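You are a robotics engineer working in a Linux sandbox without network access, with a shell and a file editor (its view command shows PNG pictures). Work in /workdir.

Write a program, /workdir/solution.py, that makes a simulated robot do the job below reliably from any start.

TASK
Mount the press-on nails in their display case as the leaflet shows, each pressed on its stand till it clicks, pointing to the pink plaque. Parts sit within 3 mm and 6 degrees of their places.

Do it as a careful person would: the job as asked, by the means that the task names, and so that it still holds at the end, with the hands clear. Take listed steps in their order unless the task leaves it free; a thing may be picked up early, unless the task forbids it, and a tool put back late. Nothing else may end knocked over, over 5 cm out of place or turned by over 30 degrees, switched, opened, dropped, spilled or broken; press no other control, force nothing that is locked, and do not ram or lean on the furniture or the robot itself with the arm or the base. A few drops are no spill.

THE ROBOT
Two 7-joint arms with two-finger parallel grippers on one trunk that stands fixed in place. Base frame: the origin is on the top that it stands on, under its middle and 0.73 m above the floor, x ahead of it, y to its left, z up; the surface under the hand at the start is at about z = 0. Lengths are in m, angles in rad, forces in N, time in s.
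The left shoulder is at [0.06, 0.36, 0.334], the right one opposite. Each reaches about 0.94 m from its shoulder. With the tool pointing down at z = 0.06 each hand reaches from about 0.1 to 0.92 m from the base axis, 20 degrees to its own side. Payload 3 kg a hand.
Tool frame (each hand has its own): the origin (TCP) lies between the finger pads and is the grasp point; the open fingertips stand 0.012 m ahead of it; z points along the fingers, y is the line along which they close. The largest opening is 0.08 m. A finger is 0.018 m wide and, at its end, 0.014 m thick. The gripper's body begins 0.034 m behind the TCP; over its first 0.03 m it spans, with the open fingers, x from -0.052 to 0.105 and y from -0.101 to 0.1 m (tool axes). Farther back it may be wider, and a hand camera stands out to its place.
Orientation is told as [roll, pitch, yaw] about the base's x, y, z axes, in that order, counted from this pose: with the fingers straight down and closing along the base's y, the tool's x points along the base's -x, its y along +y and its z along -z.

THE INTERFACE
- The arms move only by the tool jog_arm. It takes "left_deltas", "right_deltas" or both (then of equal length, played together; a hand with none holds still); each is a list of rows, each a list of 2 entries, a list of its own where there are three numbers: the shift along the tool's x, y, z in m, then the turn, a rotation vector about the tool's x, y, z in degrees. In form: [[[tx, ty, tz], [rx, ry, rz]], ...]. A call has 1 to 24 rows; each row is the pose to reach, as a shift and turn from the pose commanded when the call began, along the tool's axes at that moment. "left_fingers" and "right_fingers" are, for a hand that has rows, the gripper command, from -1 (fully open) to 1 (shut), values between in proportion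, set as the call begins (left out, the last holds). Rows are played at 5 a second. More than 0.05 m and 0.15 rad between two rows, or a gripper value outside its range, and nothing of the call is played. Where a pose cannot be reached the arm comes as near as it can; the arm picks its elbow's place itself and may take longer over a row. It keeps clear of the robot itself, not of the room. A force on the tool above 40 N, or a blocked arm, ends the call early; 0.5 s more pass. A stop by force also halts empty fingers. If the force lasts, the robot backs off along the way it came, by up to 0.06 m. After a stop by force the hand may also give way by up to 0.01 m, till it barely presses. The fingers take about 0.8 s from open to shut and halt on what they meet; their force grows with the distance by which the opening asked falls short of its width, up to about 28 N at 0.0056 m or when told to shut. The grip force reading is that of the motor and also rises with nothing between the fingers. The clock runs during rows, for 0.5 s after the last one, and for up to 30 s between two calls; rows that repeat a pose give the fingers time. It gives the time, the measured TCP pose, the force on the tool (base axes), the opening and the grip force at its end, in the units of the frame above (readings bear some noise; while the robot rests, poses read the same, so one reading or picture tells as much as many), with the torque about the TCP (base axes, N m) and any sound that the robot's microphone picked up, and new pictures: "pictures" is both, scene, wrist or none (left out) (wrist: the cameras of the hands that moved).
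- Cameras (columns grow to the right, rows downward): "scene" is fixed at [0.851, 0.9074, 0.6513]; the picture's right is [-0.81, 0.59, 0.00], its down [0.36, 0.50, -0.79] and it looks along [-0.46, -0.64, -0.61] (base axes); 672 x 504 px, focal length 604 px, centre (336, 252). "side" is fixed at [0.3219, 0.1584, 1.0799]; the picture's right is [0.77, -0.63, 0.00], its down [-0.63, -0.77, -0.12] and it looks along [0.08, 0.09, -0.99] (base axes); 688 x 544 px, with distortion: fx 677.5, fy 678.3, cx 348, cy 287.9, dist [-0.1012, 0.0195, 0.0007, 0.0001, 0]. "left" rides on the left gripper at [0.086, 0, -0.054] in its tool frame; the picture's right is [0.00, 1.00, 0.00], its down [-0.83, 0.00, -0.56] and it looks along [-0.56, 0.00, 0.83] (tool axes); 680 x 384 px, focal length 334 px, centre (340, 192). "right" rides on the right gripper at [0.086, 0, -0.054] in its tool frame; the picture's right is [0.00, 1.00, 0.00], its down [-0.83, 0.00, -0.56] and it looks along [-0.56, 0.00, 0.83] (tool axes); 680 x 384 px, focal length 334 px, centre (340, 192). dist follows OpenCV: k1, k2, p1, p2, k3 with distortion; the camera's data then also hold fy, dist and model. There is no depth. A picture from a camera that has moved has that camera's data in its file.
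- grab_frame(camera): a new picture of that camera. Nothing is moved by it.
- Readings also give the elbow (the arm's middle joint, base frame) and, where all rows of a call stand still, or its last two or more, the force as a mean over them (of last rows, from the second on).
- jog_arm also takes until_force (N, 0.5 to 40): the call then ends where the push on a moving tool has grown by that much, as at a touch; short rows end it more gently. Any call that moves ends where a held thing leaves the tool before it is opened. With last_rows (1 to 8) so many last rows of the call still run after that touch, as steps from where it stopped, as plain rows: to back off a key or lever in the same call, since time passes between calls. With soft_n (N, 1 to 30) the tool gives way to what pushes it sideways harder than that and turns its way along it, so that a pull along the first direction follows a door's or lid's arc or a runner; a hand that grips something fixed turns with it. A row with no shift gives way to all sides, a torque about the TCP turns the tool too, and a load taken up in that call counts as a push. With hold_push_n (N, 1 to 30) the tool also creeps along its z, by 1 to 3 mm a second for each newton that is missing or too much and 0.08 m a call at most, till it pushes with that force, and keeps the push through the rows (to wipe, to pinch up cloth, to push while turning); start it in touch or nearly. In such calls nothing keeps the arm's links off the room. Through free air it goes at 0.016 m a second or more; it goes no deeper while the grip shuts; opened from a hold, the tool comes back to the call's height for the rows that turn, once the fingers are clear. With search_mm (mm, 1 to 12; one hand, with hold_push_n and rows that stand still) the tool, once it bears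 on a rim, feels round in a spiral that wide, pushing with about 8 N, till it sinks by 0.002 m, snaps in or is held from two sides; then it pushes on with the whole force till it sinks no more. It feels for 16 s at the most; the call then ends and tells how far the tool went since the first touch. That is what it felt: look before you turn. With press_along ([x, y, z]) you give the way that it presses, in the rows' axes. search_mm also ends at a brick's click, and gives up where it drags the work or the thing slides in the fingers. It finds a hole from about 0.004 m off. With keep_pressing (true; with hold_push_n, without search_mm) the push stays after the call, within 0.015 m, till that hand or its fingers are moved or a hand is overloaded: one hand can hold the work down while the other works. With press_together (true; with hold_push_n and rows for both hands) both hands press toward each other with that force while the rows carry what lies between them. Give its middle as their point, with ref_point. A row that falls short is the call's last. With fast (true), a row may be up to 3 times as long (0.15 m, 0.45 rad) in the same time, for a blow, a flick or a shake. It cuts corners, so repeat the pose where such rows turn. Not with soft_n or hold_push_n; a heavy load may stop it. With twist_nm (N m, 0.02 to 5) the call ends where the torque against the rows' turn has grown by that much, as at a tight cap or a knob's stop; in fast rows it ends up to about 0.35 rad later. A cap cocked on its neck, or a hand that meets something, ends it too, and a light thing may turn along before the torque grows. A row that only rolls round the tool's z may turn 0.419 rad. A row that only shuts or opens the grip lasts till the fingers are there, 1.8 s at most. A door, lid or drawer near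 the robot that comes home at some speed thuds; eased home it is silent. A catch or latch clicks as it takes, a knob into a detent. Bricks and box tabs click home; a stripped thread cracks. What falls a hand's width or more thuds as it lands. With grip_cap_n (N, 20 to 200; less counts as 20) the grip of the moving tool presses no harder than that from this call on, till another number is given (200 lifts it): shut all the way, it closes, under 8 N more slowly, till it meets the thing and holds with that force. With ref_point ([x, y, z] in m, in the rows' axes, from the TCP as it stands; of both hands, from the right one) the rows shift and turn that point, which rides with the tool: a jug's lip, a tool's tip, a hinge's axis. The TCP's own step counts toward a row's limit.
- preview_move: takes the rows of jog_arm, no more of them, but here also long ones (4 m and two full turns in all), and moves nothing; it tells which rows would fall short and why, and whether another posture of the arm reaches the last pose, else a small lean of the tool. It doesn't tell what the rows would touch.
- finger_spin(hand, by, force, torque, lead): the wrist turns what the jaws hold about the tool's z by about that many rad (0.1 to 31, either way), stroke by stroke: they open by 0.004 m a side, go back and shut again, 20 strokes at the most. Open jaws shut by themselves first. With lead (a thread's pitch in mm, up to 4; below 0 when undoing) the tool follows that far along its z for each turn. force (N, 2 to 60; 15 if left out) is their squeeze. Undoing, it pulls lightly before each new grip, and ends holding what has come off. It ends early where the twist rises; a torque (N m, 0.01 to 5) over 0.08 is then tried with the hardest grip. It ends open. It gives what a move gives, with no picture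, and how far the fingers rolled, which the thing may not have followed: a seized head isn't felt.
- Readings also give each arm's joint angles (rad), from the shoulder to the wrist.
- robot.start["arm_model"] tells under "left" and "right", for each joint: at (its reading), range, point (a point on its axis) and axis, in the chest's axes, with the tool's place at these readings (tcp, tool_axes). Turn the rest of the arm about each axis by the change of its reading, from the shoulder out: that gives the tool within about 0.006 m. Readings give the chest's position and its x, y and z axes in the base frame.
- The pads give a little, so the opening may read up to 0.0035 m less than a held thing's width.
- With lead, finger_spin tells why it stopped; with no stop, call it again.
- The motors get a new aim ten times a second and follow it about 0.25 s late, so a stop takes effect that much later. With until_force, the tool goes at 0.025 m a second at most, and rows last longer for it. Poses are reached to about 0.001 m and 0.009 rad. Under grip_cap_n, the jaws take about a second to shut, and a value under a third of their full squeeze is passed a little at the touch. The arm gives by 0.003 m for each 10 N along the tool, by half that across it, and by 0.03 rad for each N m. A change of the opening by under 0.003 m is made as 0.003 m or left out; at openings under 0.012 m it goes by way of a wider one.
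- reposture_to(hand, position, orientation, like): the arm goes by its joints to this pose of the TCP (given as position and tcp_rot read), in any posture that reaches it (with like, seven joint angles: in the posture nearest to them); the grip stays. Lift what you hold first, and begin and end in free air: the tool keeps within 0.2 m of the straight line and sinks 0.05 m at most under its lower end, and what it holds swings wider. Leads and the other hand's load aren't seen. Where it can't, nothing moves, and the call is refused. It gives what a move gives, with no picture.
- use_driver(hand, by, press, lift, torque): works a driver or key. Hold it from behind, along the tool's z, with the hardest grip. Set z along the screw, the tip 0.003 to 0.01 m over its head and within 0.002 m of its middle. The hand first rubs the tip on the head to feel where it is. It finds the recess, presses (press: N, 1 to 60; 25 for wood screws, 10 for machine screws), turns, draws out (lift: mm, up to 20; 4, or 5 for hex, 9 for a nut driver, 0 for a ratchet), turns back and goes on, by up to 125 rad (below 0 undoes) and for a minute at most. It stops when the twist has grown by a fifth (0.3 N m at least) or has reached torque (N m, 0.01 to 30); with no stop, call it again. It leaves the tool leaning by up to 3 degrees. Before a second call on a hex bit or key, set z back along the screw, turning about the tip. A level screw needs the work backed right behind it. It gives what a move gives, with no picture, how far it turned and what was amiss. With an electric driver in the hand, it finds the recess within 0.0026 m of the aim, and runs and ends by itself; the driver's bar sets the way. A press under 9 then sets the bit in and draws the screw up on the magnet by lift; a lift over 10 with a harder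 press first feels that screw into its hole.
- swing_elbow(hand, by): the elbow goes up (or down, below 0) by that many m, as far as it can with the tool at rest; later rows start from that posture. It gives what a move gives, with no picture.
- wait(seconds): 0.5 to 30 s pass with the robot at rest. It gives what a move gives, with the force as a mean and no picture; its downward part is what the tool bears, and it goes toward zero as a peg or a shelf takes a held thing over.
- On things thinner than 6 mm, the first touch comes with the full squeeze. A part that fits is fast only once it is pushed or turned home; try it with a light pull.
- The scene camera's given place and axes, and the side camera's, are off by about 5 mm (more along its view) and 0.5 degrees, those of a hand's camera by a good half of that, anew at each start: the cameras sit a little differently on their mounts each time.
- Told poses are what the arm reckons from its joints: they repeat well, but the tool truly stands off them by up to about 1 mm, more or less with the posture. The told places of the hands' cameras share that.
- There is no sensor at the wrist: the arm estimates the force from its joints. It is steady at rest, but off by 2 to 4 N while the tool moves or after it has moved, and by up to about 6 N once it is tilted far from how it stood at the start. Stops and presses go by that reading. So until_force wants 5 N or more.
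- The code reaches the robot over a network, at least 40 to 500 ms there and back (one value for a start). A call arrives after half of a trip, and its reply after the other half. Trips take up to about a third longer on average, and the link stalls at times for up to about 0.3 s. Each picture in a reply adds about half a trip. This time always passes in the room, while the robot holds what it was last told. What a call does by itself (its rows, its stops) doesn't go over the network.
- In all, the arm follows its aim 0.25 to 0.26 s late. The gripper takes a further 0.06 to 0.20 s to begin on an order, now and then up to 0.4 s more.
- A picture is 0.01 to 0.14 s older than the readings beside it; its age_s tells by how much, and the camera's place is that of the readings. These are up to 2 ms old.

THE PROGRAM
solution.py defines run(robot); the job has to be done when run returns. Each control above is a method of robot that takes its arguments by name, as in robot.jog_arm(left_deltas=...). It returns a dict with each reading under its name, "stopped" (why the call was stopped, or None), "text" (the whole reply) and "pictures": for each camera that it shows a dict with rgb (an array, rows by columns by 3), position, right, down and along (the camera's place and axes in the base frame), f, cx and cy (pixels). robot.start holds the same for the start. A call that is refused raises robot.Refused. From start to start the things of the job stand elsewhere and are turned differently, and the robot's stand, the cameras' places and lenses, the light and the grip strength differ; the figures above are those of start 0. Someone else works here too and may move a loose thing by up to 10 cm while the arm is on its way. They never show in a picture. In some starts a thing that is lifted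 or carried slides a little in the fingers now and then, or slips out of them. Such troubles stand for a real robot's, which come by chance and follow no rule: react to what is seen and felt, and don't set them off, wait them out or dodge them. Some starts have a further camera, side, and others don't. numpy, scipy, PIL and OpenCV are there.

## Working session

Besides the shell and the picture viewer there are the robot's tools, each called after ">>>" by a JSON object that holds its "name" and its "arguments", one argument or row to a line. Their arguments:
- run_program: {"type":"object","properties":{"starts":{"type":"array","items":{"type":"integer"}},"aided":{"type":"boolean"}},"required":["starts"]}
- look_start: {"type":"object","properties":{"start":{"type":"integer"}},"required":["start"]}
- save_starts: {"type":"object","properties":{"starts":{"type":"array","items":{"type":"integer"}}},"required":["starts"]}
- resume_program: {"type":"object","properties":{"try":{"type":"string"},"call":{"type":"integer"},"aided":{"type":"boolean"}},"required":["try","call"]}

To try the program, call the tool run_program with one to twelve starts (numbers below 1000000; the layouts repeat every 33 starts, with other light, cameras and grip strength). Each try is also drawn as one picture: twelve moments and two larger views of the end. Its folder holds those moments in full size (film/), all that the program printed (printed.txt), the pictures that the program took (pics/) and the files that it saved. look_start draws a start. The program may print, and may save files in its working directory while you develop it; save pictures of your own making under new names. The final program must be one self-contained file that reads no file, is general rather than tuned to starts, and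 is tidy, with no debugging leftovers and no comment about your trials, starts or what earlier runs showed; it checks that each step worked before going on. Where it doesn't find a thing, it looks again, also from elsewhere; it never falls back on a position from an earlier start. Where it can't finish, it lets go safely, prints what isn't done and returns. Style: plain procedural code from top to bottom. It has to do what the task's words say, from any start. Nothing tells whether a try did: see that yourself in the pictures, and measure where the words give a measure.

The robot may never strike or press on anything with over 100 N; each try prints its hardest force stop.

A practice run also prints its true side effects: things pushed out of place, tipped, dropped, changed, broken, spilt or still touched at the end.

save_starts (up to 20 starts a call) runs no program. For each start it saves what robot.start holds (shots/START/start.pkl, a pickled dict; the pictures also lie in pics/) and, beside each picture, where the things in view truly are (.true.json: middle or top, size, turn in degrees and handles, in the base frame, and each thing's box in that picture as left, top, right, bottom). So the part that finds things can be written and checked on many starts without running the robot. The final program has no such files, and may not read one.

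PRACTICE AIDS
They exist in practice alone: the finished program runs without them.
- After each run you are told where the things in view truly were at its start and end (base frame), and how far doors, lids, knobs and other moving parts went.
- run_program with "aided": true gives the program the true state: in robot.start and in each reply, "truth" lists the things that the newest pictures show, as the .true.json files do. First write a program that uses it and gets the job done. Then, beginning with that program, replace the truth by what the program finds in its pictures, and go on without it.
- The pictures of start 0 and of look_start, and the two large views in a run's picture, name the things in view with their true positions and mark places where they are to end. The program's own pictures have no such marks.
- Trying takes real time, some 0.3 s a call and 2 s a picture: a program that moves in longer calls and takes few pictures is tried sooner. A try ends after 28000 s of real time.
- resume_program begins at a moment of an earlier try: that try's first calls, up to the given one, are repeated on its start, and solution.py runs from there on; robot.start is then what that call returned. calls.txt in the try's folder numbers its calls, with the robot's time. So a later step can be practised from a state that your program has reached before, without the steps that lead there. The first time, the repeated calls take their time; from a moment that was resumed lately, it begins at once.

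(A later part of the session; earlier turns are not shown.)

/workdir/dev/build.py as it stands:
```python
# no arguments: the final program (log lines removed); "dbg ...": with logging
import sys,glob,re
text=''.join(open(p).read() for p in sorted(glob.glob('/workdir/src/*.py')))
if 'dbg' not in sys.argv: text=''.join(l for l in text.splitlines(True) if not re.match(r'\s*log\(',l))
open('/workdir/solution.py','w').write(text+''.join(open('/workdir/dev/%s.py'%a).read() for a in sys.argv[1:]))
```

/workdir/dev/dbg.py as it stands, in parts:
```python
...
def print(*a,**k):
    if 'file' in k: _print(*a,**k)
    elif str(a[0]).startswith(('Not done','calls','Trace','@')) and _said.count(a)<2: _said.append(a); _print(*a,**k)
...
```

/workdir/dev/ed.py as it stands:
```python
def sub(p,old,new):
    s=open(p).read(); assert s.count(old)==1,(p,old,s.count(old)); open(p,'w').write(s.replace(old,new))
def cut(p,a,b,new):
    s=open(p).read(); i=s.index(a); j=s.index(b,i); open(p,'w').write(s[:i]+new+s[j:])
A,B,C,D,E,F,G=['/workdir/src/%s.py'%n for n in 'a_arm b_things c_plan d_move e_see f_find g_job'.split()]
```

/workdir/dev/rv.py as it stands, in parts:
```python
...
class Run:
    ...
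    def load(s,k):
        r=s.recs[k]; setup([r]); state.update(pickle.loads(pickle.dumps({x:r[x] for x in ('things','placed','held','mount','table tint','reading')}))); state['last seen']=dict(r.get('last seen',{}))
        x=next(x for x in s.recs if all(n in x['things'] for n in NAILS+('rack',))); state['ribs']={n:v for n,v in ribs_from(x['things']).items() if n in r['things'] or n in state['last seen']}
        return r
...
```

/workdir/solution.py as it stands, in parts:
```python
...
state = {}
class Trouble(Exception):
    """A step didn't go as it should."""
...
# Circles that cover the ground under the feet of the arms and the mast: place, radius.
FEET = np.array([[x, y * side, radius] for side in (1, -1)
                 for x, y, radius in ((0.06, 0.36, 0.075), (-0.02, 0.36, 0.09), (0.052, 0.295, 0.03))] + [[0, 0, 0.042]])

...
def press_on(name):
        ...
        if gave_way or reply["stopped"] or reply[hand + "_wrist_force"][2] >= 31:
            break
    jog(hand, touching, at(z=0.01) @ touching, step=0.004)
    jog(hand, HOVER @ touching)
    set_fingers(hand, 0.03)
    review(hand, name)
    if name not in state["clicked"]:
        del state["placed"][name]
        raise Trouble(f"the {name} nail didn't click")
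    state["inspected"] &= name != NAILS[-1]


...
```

```bash
cd /workdir; cat > /tmp/t4.py <<'E'
import glob,json,sys
import numpy as np
d='/workdir/runs/'+sys.argv[1]
fs=sorted(glob.glob(d+'/pics/*.json'),key=lambda f:int(f.split('/')[-1].split('_')[0]))
for f in fs[int(sys.argv[2]):int(sys.argv[3])]:
    j=json.load(open(f)); p=np.array(j['position']); a=np.array(j['along']); dn=np.array(j['down'])
    z=-0.56*dn+0.83*a; x=-0.83*dn-0.56*a; t=p-0.086*x+0.054*z
    print(f.split('/')[-1][:-5],np.round(t,3),'lean %.2f'%np.arccos(min(1,-z[2])),end=' | ')
E
python3 /tmp/t4.py 073_start779 45 130 | fold -w 200; ls runs/073_start779/pics | head -8; cat dev/crop.py
```

```text
185_right [0.244 0.023 0.051] lean 0.15 | 193_right [0.22  0.264 0.148] lean 0.15 | 195_right [0.22  0.266 0.083] lean 0.14 | 202_right [0.22  0.265 0.15 ] lean 0.14 | 206_right [0.232 0.224 0.164] le
an 0.00 | 217_right [0.23  0.223 0.164] lean 0.00 | 220_right [0.161 0.096 0.121] lean 0.14 | 222_right [0.162 0.096 0.051] lean 0.14 | 230_right [0.247 0.292 0.149] lean 0.15 | 232_right [0.247 0.292
 0.083] lean 0.13 | 241_right [0.247 0.292 0.15 ] lean 0.14 | 246_left [0.311 0.3   0.165] lean 0.59 | 249_left [0.254 0.243 0.165] lean 0.59 | 251_left [0.343 0.336 0.196] lean 0.58 | 253_left [0.269
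 0.263 0.196] lean 0.58 | 258_right [0.246 0.293 0.149] lean 0.15 | 260_right [0.245 0.293 0.08 ] lean 0.15 | 272_left [0.343 0.375 0.196] lean 0.58 | 274_left [0.269 0.262 0.196] lean 0.59 | 276_left
 [0.31  0.298 0.164] lean 0.59 | 278_left [0.254 0.242 0.164] lean 0.59 | 281_left [0.343 0.336 0.196] lean 0.58 | 283_left [0.269 0.262 0.196] lean 0.58 | 288_right [0.246 0.29  0.148] lean 0.15 | 29
0_right [0.245 0.294 0.078] lean 0.14 | 303_left [0.343 0.376 0.196] lean 0.58 | 305_left [0.27  0.262 0.196] lean 0.58 | 310_right [0.259 0.249 0.163] lean 0.00 | 320_right [0.258 0.25  0.164] lean 0
.00 | 323_left [0.31  0.299 0.165] lean 0.58 | 326_left [0.252 0.243 0.164] lean 0.58 | 332_right [0.239 0.114 0.121] lean 0.15 | 335_right [0.242 0.112 0.121] lean 0.14 | 337_right [0.242 0.113 0.051
] lean 0.14 | 345_right [0.273 0.318 0.147] lean 0.15 | 347_right [0.273 0.319 0.083] lean 0.14 | 354_right [0.273 0.319 0.149] lean 0.15 | 357_right [0.28  0.296 0.164] lean 0.00 | 368_right [0.28  0
.295 0.164] lean 0.00 | 372_right [0.202 0.01  0.121] lean 0.15 | 374_right [0.202 0.012 0.051] lean 0.15 | 387_right [0.3   0.346 0.149] lean 0.15 | 389_right [0.3   0.347 0.083] lean 0.15 | 395_righ
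t [0.3   0.346 0.149] lean 0.15 | 400_right [0.309 0.304 0.164] lean 0.00 | 411_right [0.311 0.303 0.165] lean 0.00 | 415_right [0.201 0.106 0.121] lean 0.15 | 418_right [0.202 0.105 0.051] lean 0.15 
| 425_right [0.329 0.373 0.149] lean 0.15 | 427_right [0.327 0.373 0.084] lean 0.15 | 434_right [0.327 0.373 0.149] lean 0.14 | 439_right [0.357 0.341 0.163] lean 0.00 | 451_right [0.359 0.342 0.164] 
lean 0.00 | 455_left [0.345 0.377 0.196] lean 0.58 | 457_left [0.271 0.263 0.196] lean 0.58 | 459_left [0.374 0.373 0.161] lean 0.20 | 462_left [0.324 0.372 0.171] lean 0.19 | 467_right [0.503 0.213 0
.145] lean 0.00 | 469_right [0.503 0.215 0.091] lean 0.00 | 477_right [0.272 0.32  0.159] lean 0.00 | 479_right [0.271 0.319 0.127] lean 0.00 | 000_left.json
000_left.png
000_right.json
000_right.png
000_scene.json
000_scene.png
000_side.json
000_side.png
# crop.py run x y z half  pics... : crops round a point in the saved pictures
import sys, json, cv2, numpy as np, glob, os
run=sys.argv[1]; p=np.array(list(map(float,sys.argv[2:5]))); half=float(sys.argv[5]); ims=[]
S=int(os.environ.get('S',320))
for k in sys.argv[6:]:
    f=[f for f in glob.glob('/workdir/runs/%s/pics/%03d_*.png'%(run,int(k)))][0]
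    j=json.load(open(f[:-4]+'.json')); im=cv2.imread(f)
    d=p-np.array(j['position']); z=d@j['along']; u=j['cx']+j['f']*(d@j['right'])/z; v=j['cy']+j['f']*(d@j['down'])/z
    r=j['f']*half/z; s=S/(2*r)
    c=cv2.warpAffine(im,np.array([[s,0,S/2-s*u],[0,s,S/2-s*v]]),(S,S),flags=cv2.INTER_CUBIC)
    cv2.putText(c,k,(4,14),0,0.5,(0,255,255),1); ims.append(c)
n=int(os.environ.get('C',4)); ims+=[0*ims[0]]*(-len(ims)%n)
cv2.imwrite('/tmp/v.png',np.vstack([np.hstack(ims[i:i+n]) for i in range(0,len(ims),n)]))
```

```bash
cd /workdir; cat > /tmp/e2.py <<'E'
import sys; sys.path.insert(0,'/workdir/dev')
from ed import *
sub(A,'''FEET = np.array([[x, y * side, radius] for side in (1, -1)
                 for x, y, radius in ((0.06, 0.36, 0.075), (-0.02, 0.36, 0.09), (0.052, 0.295, 0.03))] + [[0, 0, 0.042]])''',
'''FEET = np.array([[0, 0, 0.042]] + [[x, y * side, radius] for side in (1, -1) for x, y, radius in
                                   ((0.06, 0.36, 0.075), (-0.02, 0.36, 0.09), (0.052, 0.295, 0.03))])''')
sub(G,'''        raise Trouble(f"the {name} nail didn't click")
''','''        raise Trouble(f"the {name} nail didn't click")
    state["turns"][name] = 0
''')
E
python3 /tmp/e2.py; grep -n "FEET" src/*.py | cut -c1-140; python3 dev/build.py; awk 'length>120' solution.py | head -3; python3 -c "import solution"; cp solution.py old/solution_074.py
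```

```text
src/a_arm.py:114:FEET = np.array([[0, 0, 0.042]] + [[x, y * side, radius] for side in (1, -1) for x, y, radius in
src/c_plan.py:297:    return (np.linalg.norm(points[..., None, :2] - FEET[:, :2], axis=-1) - FEET[:, 2]).min(-1)
```

>>> {"name": "run_program", "arguments": {
  "starts": [784,785,786,787,788,789,790,791,792,793,794,795]
}}

```text
start 784: the program ran to its end; ended at 866 s after 449 calls; force stops 0; side effects: none; picture: runs/074_start784/film.png
truly, at the start (base frame, m): nail display base middle [0.266, 0.337, 0.011], turned 126.0 degrees; nail stand middle [0.635, 0.214, 0.023], turned 31.0 degrees; nail stand middle [0.523, 0.29, 0.023], turned 22.0 degrees; nail stand middle [0.406, 0.417, 0.023], turned -75.0 degrees; nail stand middle [0.562, 0.184, 0.023], turned -52.0 degrees; nail stand middle [0.603, 0.345, 0.023], turned -173.0 degrees; clear cover middle [0.402, 0.118, 0.034], turned 169.0 degrees; red nail tip middle [0.314, -0.022, 0.03], turned -112.0 degrees; blue nail tip middle [0.207, -0.046, 0.03], turned -112.0 degrees; white nail tip middle [0.24, 0.027, 0.03], turned 68.0 degrees; purple nail tip middle [0.3, -0.064, 0.03], turned 68.0 degrees; green nail tip middle [0.222, -0.009, 0.031], turned -112.0 degrees; leaflet middle [0.674, 0.026, 0.133], turned -140.0 degrees; nail drying block middle [0.27, -0.028, 0.016], turned -112.0 degrees
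truly, at the end (base frame, m): nail display base middle [0.294, 0.308, 0.011], turned 103.0 degrees; nail stand middle [0.293, 0.308, 0.037], turned 179.0 degrees; nail stand middle [0.311, 0.234, 0.037], turned -176.0 degrees; nail stand middle [0.286, 0.345, 0.037], turned -110.0 degrees; nail stand middle [0.302, 0.271, 0.037], turned -134.0 degrees; nail stand middle [0.277, 0.382, 0.037], turned -86.0 degrees; clear cover middle [0.294, 0.308, 0.048], turned 103.0 degrees; red nail tip middle [0.313, 0.235, 0.058], turned 103.0 degrees; blue nail tip middle [0.304, 0.272, 0.058], turned 100.0 degrees; white nail tip middle [0.295, 0.309, 0.058], turned 100.0 degrees; purple nail tip middle [0.287, 0.345, 0.058], turned 101.0 degrees; green nail tip middle [0.279, 0.382, 0.058], turned 103.0 degrees; nail drying block middle [0.241, -0.058, 0.016], turned -87.0 degrees
purple nail: the purple isn't in its place

start 785: the program ran to its end; ended at 1138 s after 557 calls; force stops 0; side effects: none; picture: runs/074_start785/film.png
truly, at the start (base frame, m): nail display base middle [0.244, -0.321, 0.011], turned 144.0 degrees; nail stand middle [0.083, -0.156, 0.023], turned 10.0 degrees; nail stand middle [0.362, 0.014, 0.023], turned 136.0 degrees; nail stand middle [0.364, -0.327, 0.023], turned 43.0 degrees; nail stand middle [0.1, -0.242, 0.023], turned 38.0 degrees; nail stand middle [0.3, 0.023, 0.023], turned -117.0 degrees; clear cover middle [0.383, -0.202, 0.034], turned -24.0 degrees; red nail tip middle [0.474, -0.349, 0.03], turned -44.0 degrees; blue nail tip middle [0.456, -0.457, 0.03], turned -44.0 degrees; white nail tip middle [0.401, -0.399, 0.03], turned 136.0 degrees; purple nail tip middle [0.508, -0.377, 0.03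], turned 136.0 degrees; green nail tip middle [0.427, -0.429, 0.031], turned -44.0 degrees; leaflet middle [0.7, -0.028, 0.133], turned -43.0 degrees; nail drying block middle [0.463, -0.392, 0.016], turned -44.0 degrees
truly, at the end (base frame, m): nail display base middle [0.272, -0.292, 0.011], turned 120.0 degrees; nail stand middle [0.273, -0.292, 0.037], turned 71.0 degrees; nail stand middle [0.291, -0.325, 0.037], turned -72.0 degrees; nail stand middle [0.311, -0.358, 0.037], turned 87.0 degrees; nail stand middle [0.234, -0.226, 0.037], turned 54.0 degrees; nail stand middle [0.254, -0.259, 0.037], turned 123.0 degrees; clear cover middle [0.272, -0.291, 0.048], turned -60.0 degrees; red nail tip middle [0.312, -0.357, 0.058], turned 118.0 degrees; blue nail tip middle [0.293, -0.324, 0.058], turned 118.0 degrees; white nail tip middle [0.274, -0.291, 0.058], turned 120.0 degrees; purple nail tip middle [0.255, -0.258, 0.058], turned 120.0 degrees; green nail tip middle [0.235, -0.225, 0.058], turned 120.0 degrees; nail drying block middle [0.435, -0.363, 0.016], turned -20.0 degrees

start 786: the program ran to its end; ended at 1389 s after 855 calls; force stops 0; side effects: nail post is still touched; nail red is still touched; picture: runs/074_start786/film.png
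truly, at the start (base frame, m): nail display base middle [0.298, 0.289, 0.011], turned -155.0 degrees; nail stand middle [0.371, 0.608, 0.023], turned -14.0 degrees; nail stand middle [0.611, 0.53, 0.023], turned 4.0 degrees; nail stand middle [0.48, 0.631, 0.023], turned 170.0 degrees; nail stand middle [0.464, 0.396, 0.023], turned -124.0 degrees; nail stand middle [0.46, 0.57, 0.023], turned 53.0 degrees; clear cover middle [0.465, 0.226, 0.034], turned 76.0 degrees; red nail tip middle [0.234, 0.089, 0.03], turned -121.0 degrees; blue nail tip middle [0.125, 0.082, 0.03], turned -121.0 degrees; white nail tip middle [0.169, 0.149, 0.03], turned 59.0 degrees; purple nail tip middle [0.214, 0.049, 0.03], turned 59.0 degrees; green nail tip middle [0.145, 0.116, 0.031], turned -121.0 degrees; leaflet middle [0.606, -0.017, 0.133], turned -133.0 degrees
truly, at the end (base frame, m): nail display base middle [0.324, 0.262, 0.011], turned -142.0 degrees; nail stand middle [0.324, 0.262, 0.037], turned -111.0 degrees; nail stand middle [0.295, 0.238, 0.037], turned -134.0 degrees; nail stand middle [0.265, 0.215, 0.037], turned 88.0 degrees; nail stand middle [0.324, -0.315, 0.316], turned 6.0 degrees; nail stand middle [0.353, 0.286, 0.037], turned -63.0 degrees; clear cover middle [0.75, 0.34, 0.034], turned -134.0 degrees; red nail tip middle [0.33, -0.315, 0.336], turned 42.0 degrees; blue nail tip middle [0.365, 0.301, 0.024], turned 27.0 degrees; white nail tip middle [0.196, 0.142, 0.03], turned 72.0 degrees; purple nail tip middle [0.263, 0.056, 0.03], turned 72.0 degrees; green nail tip middle [0.18, 0.105, 0.031], turned -108.0 degrees; nail polish bottle middle [0.265, -0.4, 0.037], turned -149.0 degrees; nail drying block middle [0.23, 0.09, 0.016], turned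 -108.0 degrees; nail polish bottle middle [0.209, -0.506, 0.037], turned -128.0 degrees
blue nail: the blue isn't in its place
blue nail: the blue slipped out of the fingers
blue nail: the blue slipped out of the fingers
blue nail: the blue slipped out of the fingers
blue nail: the blue slipped out of the fingers
blue nail: the red isn't in its place
red nail: the stand 3 isn't in its place
stand in hole 1: the stand 3 slipped out of the fingers
stand in hole 1: can't find the stand 3
stand in hole 1: the stand 3 isn't in its place
stand in hole 1: the stand 3 slipped out of the fingers
stand in hole 1: the stand 3 isn't in its place
stand in hole 1: the stand 3 isn't in its place
stand in hole 1: can't find the stand 3
Not done: stand in hole 1, red nail, blue nail, white nail, purple nail, green nail, cover

start 787: the program ran to its end; ended at 1096 s after 525 calls; force stops 1, the hardest at 54 N; side effects: none; picture: runs/074_start787/film.png
truly, at the start (base frame, m): nail display base middle [0.191, 0.25, 0.011], turned 47.0 degrees; nail stand middle [0.353, 0.456, 0.023], turned -101.0 degrees; nail stand middle [0.426, 0.378, 0.023], turned -163.0 degrees; nail stand middle [0.256, 0.163, 0.023], turned 154.0 degrees; nail stand middle [0.57, 0.443, 0.023], turned 126.0 degrees; nail stand middle [0.336, 0.323, 0.023], turned 163.0 degrees; clear cover middle [0.526, 0.195, 0.034], turned 44.0 degrees; red nail tip middle [0.216, -0.055, 0.03], turned -148.0 degrees; blue nail tip middle [0.115, -0.012, 0.03], turned -148.0 degrees; white nail tip middle [0.185, 0.028, 0.03], turned 32.0 degrees; purple nail tip middle [0.181, -0.082, 0.03], turned 32.0 degrees; green nail tip middle [0.149, 0.009, 0.031], turned -148.0 degrees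; leaflet middle [0.601, 0.01, 0.133], turned -144.0 degrees; nail drying block middle [0.177, -0.035, 0.016], turned -148.0 degrees
truly, at the end (base frame, m): nail display base middle [0.218, 0.22, 0.011], turned 48.0 degrees; nail stand middle [0.244, 0.249, 0.037], turned -9.0 degrees; nail stand middle [0.218, 0.22, 0.037], turned -68.0 degrees; nail stand middle [0.167, 0.165, 0.037], turned 36.0 degrees; nail stand middle [0.269, 0.277, 0.037], turned 113.0 degrees; nail stand middle [0.193, 0.192, 0.037], turned -103.0 degrees; clear cover middle [0.218, 0.22, 0.048], turned -132.0 degrees; red nail tip middle [0.168, 0.163, 0.058], turned 47.0 degrees; blue nail tip middle [0.194, 0.191, 0.058], turned 47.0 degrees; white nail tip middle [0.22, 0.219, 0.058], turned 48.0 degrees; purple nail tip middle [0.245, 0.247, 0.058], turned 48.0 degrees; green nail tip middle [0.27, 0.276, 0.058], turned 48.0 degrees; nail drying block middle [0.217, -0.033, 0.016], turned -135.0 degrees; leaflet middle [0.601, 0.01, 0.133], turned -144.0 degrees
purple nail: the purple sits badly in the fingers
purple nail: the purple slipped out of the fingers
purple nail: the right hand fell short: stopped in row 5 (right hand): the force on the tool changed by as much as was asked; the commanded pose now lies on the row's line, as far along as the tool got

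start 788: the program ran to its end; ended at 813 s after 455 calls; force stops 0; side effects: none; picture: runs/074_start788/film.png
truly, at the start (base frame, m): nail display base middle [0.446, 0.242, 0.011], turned -29.0 degrees; nail stand middle [0.536, 0.472, 0.023], turned 82.0 degrees; nail stand middle [0.486, 0.417, 0.023], turned -175.0 degrees; nail stand middle [0.254, 0.283, 0.023], turned -132.0 degrees; nail stand middle [0.567, 0.34, 0.023], turned 104.0 degrees; nail stand middle [0.435, 0.435, 0.023], turned 13.0 degrees; clear cover middle [0.311, 0.009, 0.034], turned -135.0 degrees; red nail tip middle [0.196, 0.047, 0.03], turned -172.0 degrees; blue nail tip middle [0.122, 0.127, 0.03], turned -172.0 degrees; white nail tip middle [0.202, 0.135, 0.03], turned 8.0 degrees; purple nail tip middle [0.153, 0.037, 0.03], turned 8.0 degrees; green nail tip middle [0.162, 0.133, 0.031], turned -172.0 degrees; leaflet middle [0.696, 0.108, 0.133], turned -123.0 degrees; nail drying block middle [0.169, 0.082, 0.016], turned -172.0 degrees
truly, at the end (base frame, m): nail display base middle [0.446, 0.243, 0.011], turned -29.0 degrees; nail stand middle [0.513, 0.207, 0.037], turned 98.0 degrees; nail stand middle [0.413, 0.26, 0.037], turned 179.0 degrees; nail stand middle [0.379, 0.28, 0.037], turned -26.0 degrees; nail stand middle [0.446, 0.243, 0.037], turned -180.0 degrees; nail stand middle [0.479, 0.225, 0.037], turned 50.0 degrees; clear cover middle [0.447, 0.243, 0.048], turned 151.0 degrees; red nail tip middle [0.378, 0.278, 0.058], turned -28.0 degrees; blue nail tip middle [0.412, 0.259, 0.058], turned -28.0 degrees; white nail tip middle [0.446, 0.241, 0.058], turned -30.0 degrees; purple nail tip middle [0.478, 0.223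, 0.058], turned -29.0 degrees; green nail tip middle [0.512, 0.205, 0.058], turned -29.0 degrees; leaflet middle [0.696, 0.108, 0.133], turned -123.0 degrees; nail polish bottle middle [0.265, -0.4, 0.037], turned -149.0 degrees; nail polish bottle middle [0.209, -0.506, 0.037], turned -128.0 degrees; nail drying block middle [0.197, 0.11, 0.016], turned 176.0 degrees
cover: the blue isn't in its place
cover: the cover doesn't go in

start 789: the program ran to its end; ended at 836 s after 477 calls; force stops 0; side effects: none; picture: runs/074_start789/film.png
truly, at the start (base frame, m): nail display base middle [0.312, 0.002, 0.011], turned -77.0 degrees; nail stand middle [0.299, -0.174, 0.023], turned 78.0 degrees; nail stand middle [0.226, -0.154, 0.023], turned 4.0 degrees; nail stand middle [0.123, -0.154, 0.023], turned -104.0 degrees; nail stand middle [0.104, 0.0, 0.023], turned -84.0 degrees; nail stand middle [0.167, -0.225, 0.023], turned 169.0 degrees; clear cover middle [0.496, -0.188, 0.034], turned 137.0 degrees; red nail tip middle [0.51, -0.344, 0.03], turned -50.0 degrees; blue nail tip middle [0.481, -0.449, 0.03], turned -50.0 degrees; white nail tip middle [0.432, -0.386, 0.03], turned 130.0 degrees; purple nail tip middle [0.541, -0.375, 0.03], turned 130.0 degrees; green nail tip middle [0.455, -0.418, 0.031], turned -50.0 degrees; leaflet middle [0.688, -0.016, 0.133], turned -50.0 degrees; nail drying block middle [0.495, -0.385, 0.016], turned -50.0 degrees
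truly, at the end (base frame, m): nail display base middle [0.312, 0.002, 0.011], turned -77.0 degrees; nail stand middle [0.303, 0.039, 0.037], turned 106.0 degrees; nail stand middle [0.295, 0.076, 0.037], turned -165.0 degrees; nail stand middle [0.312, 0.002, 0.037], turned -101.0 degrees; nail stand middle [0.329, -0.072, 0.037], turned -117.0 degrees; nail stand middle [0.32, -0.035, 0.037], turned 7.0 degrees; clear cover middle [0.312, 0.002, 0.048], turned 103.0 degrees; red nail tip middle [0.293, 0.076, 0.058], turned -79.0 degrees; blue nail tip middle [0.302, 0.039, 0.058], turned -78.0 degrees; white nail tip middle [0.311, 0.001, 0.058], turned -77.0 degrees; purple nail tip middle [0.318, -0.036, 0.058], turned -78.0 degrees; green nail tip middle [0.327, -0.073, 0.058], turned -77.0 degrees; nail polish bottle middle [0.371, 0.414, 0.037], turned -41.0 degrees; nail polish bottle middle [0.265, 0.47, 0.037], turned -37.0 degrees; leaflet middle [0.688, -0.016, 0.133], turned -50.0 degrees; skin lotion bottle middle [0.208, 0.576, 0.07], turned -59.0 degrees
white nail: the white sits badly in the fingers
white nail: the white isn't in its place
purple nail: the purple doesn't go in
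purple nail: the right hand fell short: stopped in row 4 (right hand): the force on the tool changed by as much as was asked; the commanded pose now lies on the row's line, as far along as the tool got
purple nail: the stand 3 isn't in its place

start 790: the program ran to its end; ended at 820 s after 460 calls; force stops 0; side effects: none; picture: runs/074_start790/film.png
truly, at the start (base frame, m): nail display base middle [0.269, -0.315, 0.011], turned -127.0 degrees; nail stand middle [0.207, -0.168, 0.023], turned -12.0 degrees; nail stand middle [0.12, -0.089, 0.023], turned -46.0 degrees; nail stand middle [0.131, -0.201, 0.023], turned -78.0 degrees; nail stand middle [0.196, -0.254, 0.023], turned 153.0 degrees; nail stand middle [0.334, -0.122, 0.023], turned -155.0 degrees; clear cover middle [0.444, -0.108, 0.034], turned 145.0 degrees; red nail tip middle [0.503, -0.427, 0.03], turned -70.0 degrees; blue nail tip middle [0.439, -0.516, 0.03], turned -70.0 degrees; white nail tip middle [0.416, -0.44, 0.03], turned 110.0 degrees; purple nail tip middle [0.521, -0.468, 0.03], turned 110.0 degrees; green nail tip middle [0.426, -0.478, 0.031], turned -70.0 degrees; leaflet middle [0.573, 0.124, 0.133], turned -50.0 degrees; nail drying block middle [0.475, -0.461, 0.016], turned -70.0 degrees
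truly, at the end (base frame, m): nail display base middle [0.346, -0.28, 0.011], turned -102.0 degrees; nail stand middle [0.363, -0.207, 0.037], turned 156.0 degrees; nail stand middle [0.346, -0.28, 0.037], turned 86.0 degrees; nail stand middle [0.329, -0.354, 0.037], turned -60.0 degrees; nail stand middle [0.338, -0.317, 0.037], turned -113.0 degrees; nail stand middle [0.354, -0.244, 0.037], turned -139.0 degrees; clear cover middle [0.346, -0.28, 0.048], turned -102.0 degrees; red nail tip middle [0.361, -0.206, 0.058], turned -104.0 degrees; blue nail tip middle [0.353, -0.244, 0.058], turned -101.0 degrees; white nail tip middle [0.344, -0.28, 0.058], turned -102.0 degrees; purple nail tip middle [0.336, -0.317, 0.058], turned -103.0 degrees; green nail tip middle [0.328, -0.354, 0.058], turned -103.0 degrees; nail drying block middle [0.475, -0.461, 0.016], turned -70.0 degrees
stand in hole 1: the base isn't where it was
purple nail: the purple isn't where it was

start 791: the program ran to its end; ended at 1063 s after 554 calls; force stops 0; side effects: none; picture: runs/074_start791/film.png
truly, at the start (base frame, m): nail display base middle [0.349, 0.226, 0.011], turned 41.0 degrees; nail stand middle [0.489, 0.343, 0.023], turned -16.0 degrees; nail stand middle [0.247, 0.304, 0.023], turned -47.0 degrees; nail stand middle [0.379, 0.403, 0.023], turned 137.0 degrees; nail stand middle [0.353, 0.335, 0.023], turned -42.0 degrees; nail stand middle [0.456, 0.218, 0.023], turned -38.0 degrees; clear cover middle [0.482, 0.078, 0.034], turned 27.0 degrees; red nail tip middle [0.269, -0.055, 0.03], turned -148.0 degrees; blue nail tip middle [0.17, -0.011, 0.03], turned -148.0 degrees; white nail tip middle [0.239, 0.028, 0.03], turned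 32.0 degrees; purple nail tip middle [0.234, -0.081, 0.03], turned 32.0 degrees; green nail tip middle [0.204, 0.01, 0.031], turned -148.0 degrees; leaflet middle [0.635, -0.033, 0.133], turned -136.0 degrees; nail drying block middle [0.231, -0.034, 0.016], turned -148.0 degrees
truly, at the end (base frame, m): nail display base middle [0.349, 0.226, 0.011], turned 41.0 degrees; nail stand middle [0.349, 0.227, 0.037], turned -164.0 degrees; nail stand middle [0.407, 0.277, 0.037], turned -6.0 degrees; nail stand middle [0.378, 0.252, 0.037], turned -167.0 degrees; nail stand middle [0.292, 0.177, 0.037], turned 0.0 degrees; nail stand middle [0.321, 0.202, 0.037], turned 146.0 degrees; clear cover middle [0.349, 0.227, 0.048], turned 41.0 degrees; red nail tip middle [0.293, 0.175, 0.058], turned 41.0 degrees; blue nail tip middle [0.322, 0.2, 0.058], turned 39.0 degrees; white nail tip middle [0.35, 0.226, 0.058], turned 44.0 degrees; purple nail tip middle [0.379, 0.251, 0.058], turned 41.0 degrees; green nail tip middle [0.408, 0.276, 0.058], turned 41.0 degrees; leaflet middle [0.635, -0.033, 0.133], turned -136.0 degrees; nail drying block middle [0.231, -0.034, 0.016], turned -148.0 degrees
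stand in hole 1: the stand 2 slipped out of the fingers
stand in hole 3: the stand 3 slipped out of the fingers
white nail: the white sits badly in the fingers
cover: the cover isn't where it was

start 792: the program ran to its end; ended at 960 s after 541 calls; force stops 0; side effects: none; picture: runs/074_start792/film.png
truly, at the start (base frame, m): nail display base middle [0.269, 0.308, 0.011], turned -54.0 degrees; nail stand middle [0.462, 0.322, 0.023], turned -122.0 degrees; nail stand middle [0.359, 0.427, 0.023], turned 34.0 degrees; nail stand middle [0.542, 0.377, 0.023], turned -155.0 degrees; nail stand middle [0.61, 0.488, 0.023], turned 155.0 degrees; nail stand middle [0.391, 0.106, 0.023], turned -98.0 degrees; clear cover middle [0.47, 0.231, 0.034], turned -138.0 degrees; red nail tip middle [0.136, 0.153, 0.03], turned -137.0 degrees; blue nail tip middle [0.029, 0.176, 0.03], turned -137.0 degrees; white nail tip middle [0.09, 0.229, 0.03], turned 43.0 degrees; purple nail tip middle [0.107, 0.12, 0.03], turned 43.0 degrees; green nail tip middle [0.059, 0.204, 0.031], turned -137.0 degrees; leaflet middle [0.703, 0.091, 0.133], turned -146.0 degrees
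truly, at the end (base frame, m): nail display base middle [0.295, 0.282, 0.011], turned -78.0 degrees; nail stand middle [0.287, 0.32, 0.037], turned 9.0 degrees; nail stand middle [0.279, 0.357, 0.037], turned 129.0 degrees; nail stand middle [0.303, 0.245, 0.037], turned 149.0 degrees; nail stand middle [0.311, 0.208, 0.037], turned 119.0 degrees; nail stand middle [0.296, 0.283, 0.037], turned -87.0 degrees; clear cover middle [0.295, 0.283, 0.048], turned 102.0 degrees; red nail tip middle [0.278, 0.356, 0.058], turned -79.0 degrees; blue nail tip middle [0.286, 0.319, 0.058], turned -79.0 degrees; white nail tip middle [0.294, 0.282, 0.058], turned -79.0 degrees; purple nail tip middle [0.302, 0.245, 0.058], turned -77.0 degrees; green nail tip middle [0.309, 0.208, 0.058], turned -78.0 degrees; nail drying block middle [0.124, 0.138, 0.016], turned -161.0 degrees; leaflet middle [0.703, 0.091, 0.133], turned -146.0 degrees
red nail: the red sits badly in the fingers
purple nail: the purple isn't in its place
cover: the red isn't in its place

start 793: the program ran to its end; ended at 1491 s after 743 calls; force stops 0; side effects: none; picture: runs/074_start793/film.png
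truly, at the start (base frame, m): nail display base middle [0.343, 0.293, 0.011], turned -135.0 degrees; nail stand middle [0.569, 0.359, 0.023], turned 43.0 degrees; nail stand middle [0.592, 0.489, 0.023], turned -49.0 degrees; nail stand middle [0.454, 0.512, 0.023], turned -73.0 degrees; nail stand middle [0.436, 0.111, 0.023], turned -7.0 degrees; nail stand middle [0.32, 0.375, 0.023], turned 130.0 degrees; clear cover middle [0.403, 0.217, 0.034], turned 45.0 degrees; red nail tip middle [0.302, 0.08, 0.03], turned -124.0 degrees; blue nail tip middle [0.192, 0.08, 0.03], turned -124.0 degrees; white nail tip middle [0.241, 0.144, 0.03], turned 56.0 degrees; purple nail tip middle [0.28, 0.042, 0.03], turned 56.0 degrees; green nail tip middle [0.215, 0.113, 0.031], turned -124.0 degrees; leaflet middle [0.594, -0.018, 0.133], turned -136.0 degrees; nail drying block middle [0.258, 0.084, 0.016], turned -124.0 degrees
truly, at the end (base frame, m): nail display base middle [0.343, 0.294, 0.011], turned -135.0 degrees; nail stand middle [0.343, 0.293, 0.037], turned 31.0 degrees; nail stand middle [0.289, 0.24, 0.037], turned -104.0 degrees; nail stand middle [0.316, 0.267, 0.037], turned 178.0 degrees; nail stand middle [0.397, 0.348, 0.037], turned 173.0 degrees; nail stand middle [0.37, 0.321, 0.037], turned 84.0 degrees; clear cover middle [0.343, 0.294, 0.048], turned -135.0 degrees; red nail tip middle [0.396, 0.349, 0.058], turned -136.0 degrees; blue nail tip middle [0.369, 0.322, 0.058], turned -135.0 degrees; white nail tip middle [0.342, 0.295, 0.058], turned -134.0 degrees; purple nail tip middle [0.315, 0.268, 0.058], turned -135.0 degrees; green nail tip middle [0.288, 0.242, 0.058], turned -135.0 degrees; nail drying block middle [0.258, 0.084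, 0.016], turned -124.0 degrees; leaflet middle [0.594, -0.018, 0.133], turned -136.0 degrees
stand in hole 4: the stand 4 slipped out of the fingers
white nail: the white sits badly in the fingers
purple nail: the purple isn't in its place
purple nail: the purple slipped out of the fingers
purple nail: the purple isn't in its place
cover: the cover isn't where it was

start 794: the program ran to its end; ended at 1330 s after 659 calls; force stops 0; side effects: none; picture: runs/074_start794/film.png
truly, at the start (base frame, m): nail display base middle [0.22, -0.239, 0.011], turned 171.0 degrees; nail stand middle [0.025, -0.202, 0.023], turned -105.0 degrees; nail stand middle [0.246, -0.047, 0.023], turned -117.0 degrees; nail stand middle [0.323, -0.148, 0.023], turned 166.0 degrees; nail stand middle [0.097, -0.132, 0.023], turned -11.0 degrees; nail stand middle [0.218, 0.028, 0.023], turned -59.0 degrees; clear cover middle [0.387, -0.061, 0.034], turned -64.0 degrees; red nail tip middle [0.393, -0.338, 0.03], turned -45.0 degrees; blue nail tip middle [0.373, -0.446, 0.03], turned -45.0 degrees; white nail tip middle [0.319, -0.387, 0.03], turned 135.0 degrees; purple nail tip middle [0.426, -0.367, 0.03], turned 135.0 degrees; green nail tip middle [0.345, -0.418, 0.031], turned -45.0 degrees; leaflet middle [0.566, 0.097, 0.133], turned -50.0 degrees; nail drying block middle [0.381, -0.381, 0.016], turned -45.0 degrees
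truly, at the end (base frame, m): nail display base middle [0.249, -0.211, 0.011], turned 158.0 degrees; nail stand middle [0.213, -0.197, 0.037], turned -57.0 degrees; nail stand middle [0.284, -0.225, 0.037], turned -143.0 degrees; nail stand middle [0.319, -0.24, 0.037], turned 159.0 degrees; nail stand middle [0.178, -0.183, 0.037], turned -15.0 degrees; nail stand middle [0.249, -0.211, 0.037], turned -171.0 degrees; clear cover middle [0.249, -0.211, 0.048], turned 158.0 degrees; red nail tip middle [0.32, -0.238, 0.058], turned 158.0 degrees; blue nail tip middle [0.284, -0.224, 0.058], turned 159.0 degrees; white nail tip middle [0.249, -0.21, 0.058], turned 158.0 degrees; purple nail tip middle [0.214, -0.196, 0.058], turned 158.0 degrees; green nail tip middle [0.179, -0.182, 0.058], turned 158.0 degrees; nail drying block middle [0.411, -0.352, 0.016], turned -69.0 degrees
stand in hole 2: the stand 2 slipped out of the fingers
stand in hole 3: the stand 1 slipped out of the fingers
stand in hole 3: the stand 1 is out of reach
stand in hole 3: the cover isn't where it was
stand in hole 3: the stand 1 slipped out of the fingers
cover: the cover slipped out of the fingers

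start 795: the program ran to its end; ended at 1393 s after 678 calls; force stops 0; side effects: none; picture: runs/074_start795/film.png
truly, at the start (base frame, m): nail display base middle [0.263, 0.443, 0.011], turned 43.0 degrees; nail stand middle [0.625, 0.204, 0.023], turned 169.0 degrees; nail stand middle [0.48, 0.279, 0.023], turned 24.0 degrees; nail stand middle [0.586, 0.389, 0.023], turned -71.0 degrees; nail stand middle [0.537, 0.266, 0.023], turned -172.0 degrees; nail stand middle [0.42, -0.014, 0.023], turned 147.0 degrees; clear cover middle [0.265, 0.145, 0.034], turned 146.0 degrees; red nail tip middle [0.265, -0.063, 0.03], turned -151.0 degrees; blue nail tip middle [0.167, -0.014, 0.03], turned -151.0 degrees; white nail tip middle [0.239, 0.021, 0.03], turned 29.0 degrees; purple nail tip middle [0.228, -0.087, 0.03], turned 29.0 degrees; green nail tip middle [0.202, 0.005, 0.031], turned -151.0 degrees; leaflet middle [0.649, 0.005, 0.133], turned -136.0 degrees
truly, at the end (base frame, m): nail display base middle [0.298, 0.441, 0.011], turned 64.0 degrees; nail stand middle [0.315, 0.475, 0.037], turned 52.0 degrees; nail stand middle [0.265, 0.373, 0.037], turned 163.0 degrees; nail stand middle [0.298, 0.441, 0.037], turned -51.0 degrees; nail stand middle [0.282, 0.407, 0.037], turned 146.0 degrees; nail stand middle [0.332, 0.509, 0.037], turned -104.0 degrees; clear cover middle [0.298, 0.44, 0.048], turned -116.0 degrees; red nail tip middle [0.267, 0.372, 0.058], turned 66.0 degrees; blue nail tip middle [0.284, 0.406, 0.058], turned 66.0 degrees; white nail tip middle [0.3, 0.44, 0.058], turned 64.0 degrees; purple nail tip middle [0.317, 0.474, 0.058], turned 63.0 degrees; green nail tip middle [0.334, 0.508, 0.058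], turned 64.0 degrees; nail polish bottle middle [0.23, -0.506, 0.037], turned -149.0 degrees; nail drying block middle [0.255, -0.068, 0.016], turned -175.0 degrees; nail polish bottle middle [0.173, -0.612, 0.037], turned -128.0 degrees
blue nail: the blue sits badly in the fingers
purple nail: the place for the purple is out of reach
purple nail: the cover slipped out of the fingers
purple nail: the purple isn't in its place
cover: the cover doesn't go in
```

View /workdir/runs/074_start786/film.png

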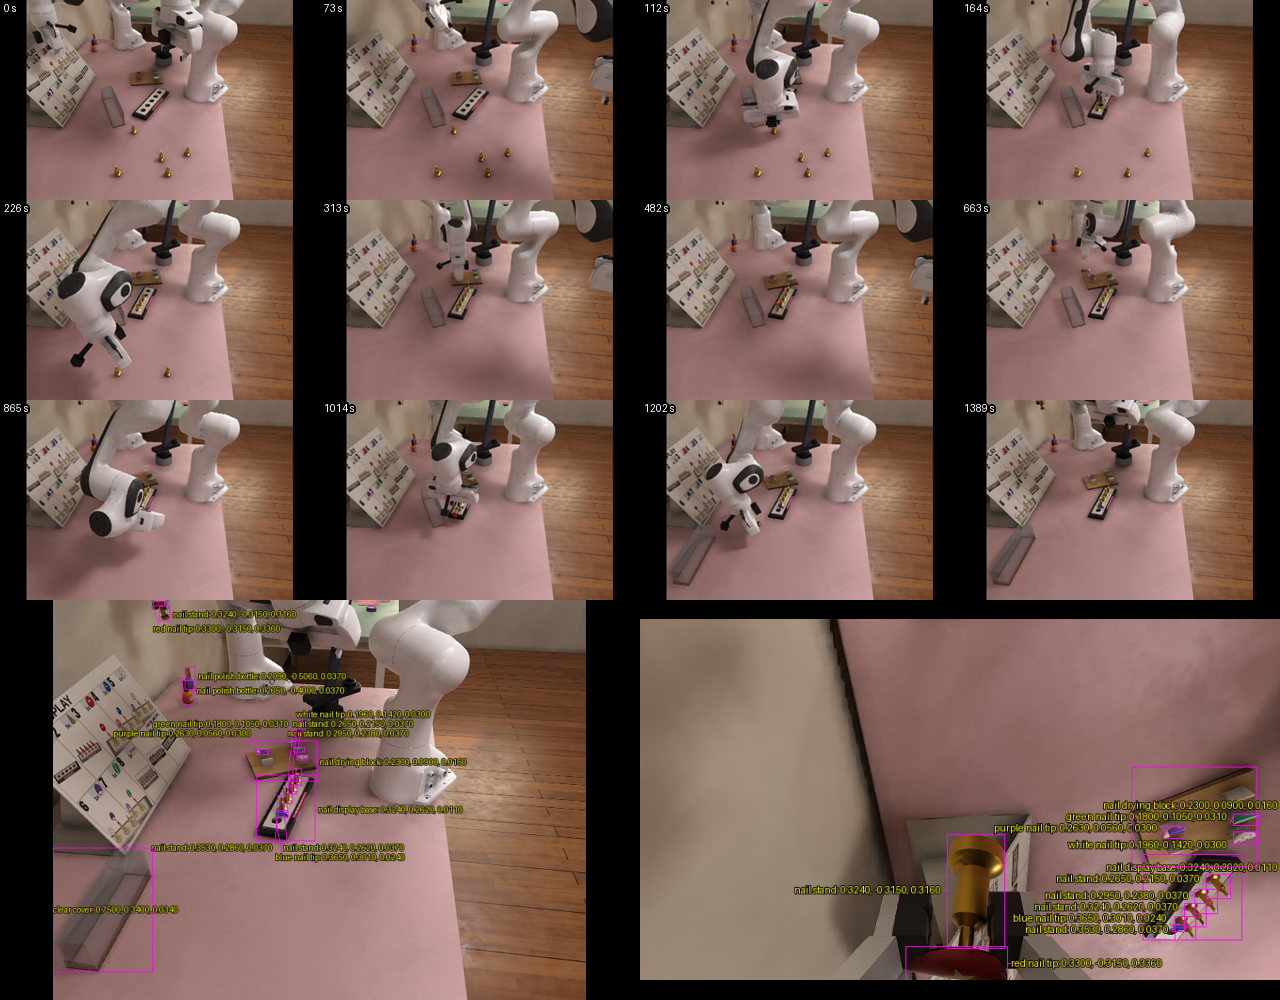

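```bash
cd /workdir; python3 /tmp/t4.py 074_start786 50 230 | sed 's/ lean / /g; s/_right/R/g; s/_left/L/g; s/0\././g' | tr -s ' ' | fold -w 220
```

```text
242R [.388 .306 .165] .00 | 245R [.235 .089 .117] .00 | 248R [.235 .089 .047] .00 | 257R [.17 .066 .122] .00 | 260R [.172 .067 .052] .00 | 271R [.357 .283 .149] .00 | 274R [.357 .283 .083] .00 | 280R [.357 .283 .151] .00
 | 286L [.362 .332 .161] .19 | 289L [.402 .279 .161] .20 | 291L [.397 .289 .207] .59 | 293L [.312 .205 .206] .59 | 295L [.362 .258 .196] .58 | 297L [.289 .185 .195] .59 | 303R [.364 .294 .124] .00 | 306R [.364 .293 .054]
 .00 | 315L [.45 .337 .206] .59 | 317L [.364 .253 .207] .58 | 319L [.397 .318 .195] .58 | 321L [.328 .225 .196] .58 | 327R [.366 .295 .124] .00 | 329R [.37 .296 .054] .00 | 339L [.453 .34 .206] .58 | 341L [.362 .236 .207
] .59 | 343L [.396 .318 .196] .58 | 345L [.327 .224 .196] .58 | 347L [.389 .356 .161] .20 | 349L [.43 .305 .161] .20 | 359L [.365 .297 .124] .00 | 361L [.365 .297 .053] .00 | 370L [.407 .3 .206] .59 | 372L [.322 .214 .20
7] .59 | 374L [.361 .259 .196] .59 | 376L [.287 .185 .196] .59 | 386L [.37 .301 .124] .00 | 389L [.372 .304 .054] .00 | 397L [.41 .383 .207] .59 | 399L [.359 .278 .207] .58 | 401L [.396 .32 .196] .58 | 403L [.328 .226 .1
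97] .58 | 405L [.389 .357 .161] .20 | 407L [.43 .304 .161] .19 | 409L [.425 .314 .207] .59 | 411L [.341 .228 .207] .59 | 414L [.361 .26 .196] .59 | 416L [.288 .186 .196] .59 | 418L [.431 .304 .12 ] .58 | 420L [.39 .261 .
12 ] .59 | 422L [.46 .332 .207] .58 | 424L [.361 .232 .207] .58 | 426L [.381 .265 .195] .58 | 428L [.307 .191 .196] .58 | 434R [.364 .34 .122] .29 | 436R [.364 .34 .067] .29 | 448L [ .305 -.09 .207] .58 | 450L [ .289 -.1
35 .206] .58 | 452L [ .341 -.009 .206] .58 | 454L [ .256 -.094 .207] .58 | 456L [.395 .319 .196] .58 | 458L [.327 .225 .196] .58 | 462L [ .241 -.039 .105] .30 | 464L [ .243 -.04 .051] .27 | 479L [.416 .461 .207] .58 | 48
1L [.346 .39 .207] .59 | 484L [.596 .501 .206] .58 | 486L [.511 .415 .207] .58 | 488L [.596 .501 .206] .58 | 490L [.511 .415 .207] .58 | 492L [.465 .511 .347] .58 | 494L [.627 .322 .347] .59 | 496L [.41 .117 .347] .58 | 
498L [ .173 -.042 .346] .59 | 500L [.069 .115 .347] .58 | 502L [.273 .333 .347] .59 | 504L [.663 .351 .207] .58 | 506L [.598 .261 .207] .58 | 508L [.396 .318 .196] .58 | 510L [.328 .224 .195] .58 | 515L [.641 .255 .105] 
.42 | 517L [.639 .257 .052] .39 | 531L [.671 .332 .207] .58 | 533L [.585 .247 .206] .58 | 536L [.395 .318 .196] .59 | 538L [.327 .224 .196] .58 | 541L [.616 .257 .12 ] .24 | 543L [.618 .257 .066] .24 | 549L [.384 .309 .1
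34] .24 | 551L [.385 .309 .069] .24 | 557L [.385 .31 .134] .24 | 560L [.453 .337 .12 ] .58 | 562L [.396 .281 .12 ] .58 | 564L [.461 .372 .207] .58 | 566L [.376 .286 .207] .58 | 569L [.508 .459 .207] .58 | 571L [.408 .388
 .207] .58 | 573L [.381 .334 .197] .58 | 575L [.322 .245 .197] .58 | 578L [.411 .404 .105] .30 | 580L [.411 .405 .05 ] .29 | 600L [.516 .487 .207] .58 | 602L [.416 .416 .207] .58 | 604L [.438 .608 .207] .58 | 606L [.353 
.522 .207] .58 | 608L [.396 .318 .196] .59 | 610L [.328 .224 .196] .58 | 613L [.361 .547 .105] .30 | 615L [.362 .546 .05 ] .28 | 624L [.478 .56 .207] .58 | 626L [.389 .455 .207] .58 | 628L [.402 .622 .207] .58 | 630L [.3
18 .536 .206] .58 | 632L [.395 .317 .197] .59 | 635L [.327 .224 .196] .58 | 640L [.341 .564 .105] .42 | 642L [.341 .565 .051] .39 | 658L [.43 .628 .206] .58 | 660L [.351 .523 .207] .58 | 662L [.395 .318 .196] .58 | 665L 
[.327 .225 .196] .58 | 668L [.359 .571 .12 ] .24 | 670L [.359 .572 .065] .24 | 676L [.384 .308 .133] .23 | 678L [.385 .309 .068] .24 | 684L [.385 .309 .134] .24 | 687L [.452 .337 .12 ] .58 | 689L [.396 .28 .12 ] .58 | 69
1L [.461 .371 .207] .58 | 693L [.376 .287 .206] .58 | 695L [.396 .319 .197] .58 | 697L [.328 .225 .196] .58 | 700L [.403 .321 .132] .30 | 703L [.403 .323 .076] .29 | 717L [.501 .5 .207] .59 | 719L [.416 .416 .206] .58 | 
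721L [.431 .569 .347] .58 | 723L [.628 .386 .346] .58 | 725L [.444 .176 .347] .58 | 727L [ .251 -.042 .347] .58 | 729L [.069 .115 .346] .58 | 731L [.273 .333 .347] .58 | 733L [.396 .318 .197] .59 | 735L [.327 .225 .197] 
.58 | 739L [.438 .423 .12 ] .24 | 741L [.441 .422 .066] .24 | 748L [.384 .309 .134] .24 | 750L [.384 .309 .07 ] .23 | 756L [.383 .309 .135] .23 | 759L [.452 .337 .121] .59 | 761L [.396 .28 .121] .58 | 763L [.46 .372 .207
] .58 | 765L [.375 .287 .207] .58 | 767L [.556 .415 .207] .58 | 769L [.486 .315 .207] .58 | 771L [.396 .318 .196] .58 | 773L [.328 .225 .197] .58 | 777L [.466 .227 .146] .00 | 779L [.466 .227 .09 ] .00 | 794L [.792 .422 
.206] .58 | 796L [.727 .331 .207] .58 | 798L [.396 .318 .196] .58 | 800L [.328 .225 .196] .58 | 803L [.513 .331 .105] .42 | 805L [.512 .333 .051] .41 | 820L [.487 .192 .206] .58 | 822L [.389 .094 .206] .58 | 824L [.381 .
263 .196] .58 | 826L [.308 .19 .196] .58 | 832R [.353 .193 .104] .00 | 843L [.505 .193 .207] .58 | 845L [.426 .089 .206] .58 | 847L [.395 .32 .196] .58 | 849L [.327 .226 .196] .58 | 855R [.403 .118 .107] .59 | 857R [.402
 .119 .051] .59 | 873L [.557 .263 .207] .58 | 875L [.472 .178 .207] .58 | 877L [.465 .512 .347] .58 | 879L [.628 .32 .347] .59 | 881L [.411 .117 .346] .59 | 883L [ .174 -.043 .347] .59 | 
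```

```bash
cd /workdir; python3 - <<'E'
import cv2,glob,numpy as np
ims=[]
for k in (260,271,274,280,286,306,329,361,389,401,405,418):
    f=glob.glob('runs/074_start786/pics/%03d_*.png'%k)[0]; im=cv2.imread(f)[84:384,190:490]; im=cv2.resize(im,(330,330),interpolation=cv2.INTER_CUBIC)
    cv2.putText(im,str(k),(4,14),0,0.5,(0,255,255),1); ims.append(im)
cv2.imwrite('/tmp/v.png',np.vstack([np.hstack(ims[i:i+4]) for i in range(0,12,4)]))
E
```

```text
(no output)
```

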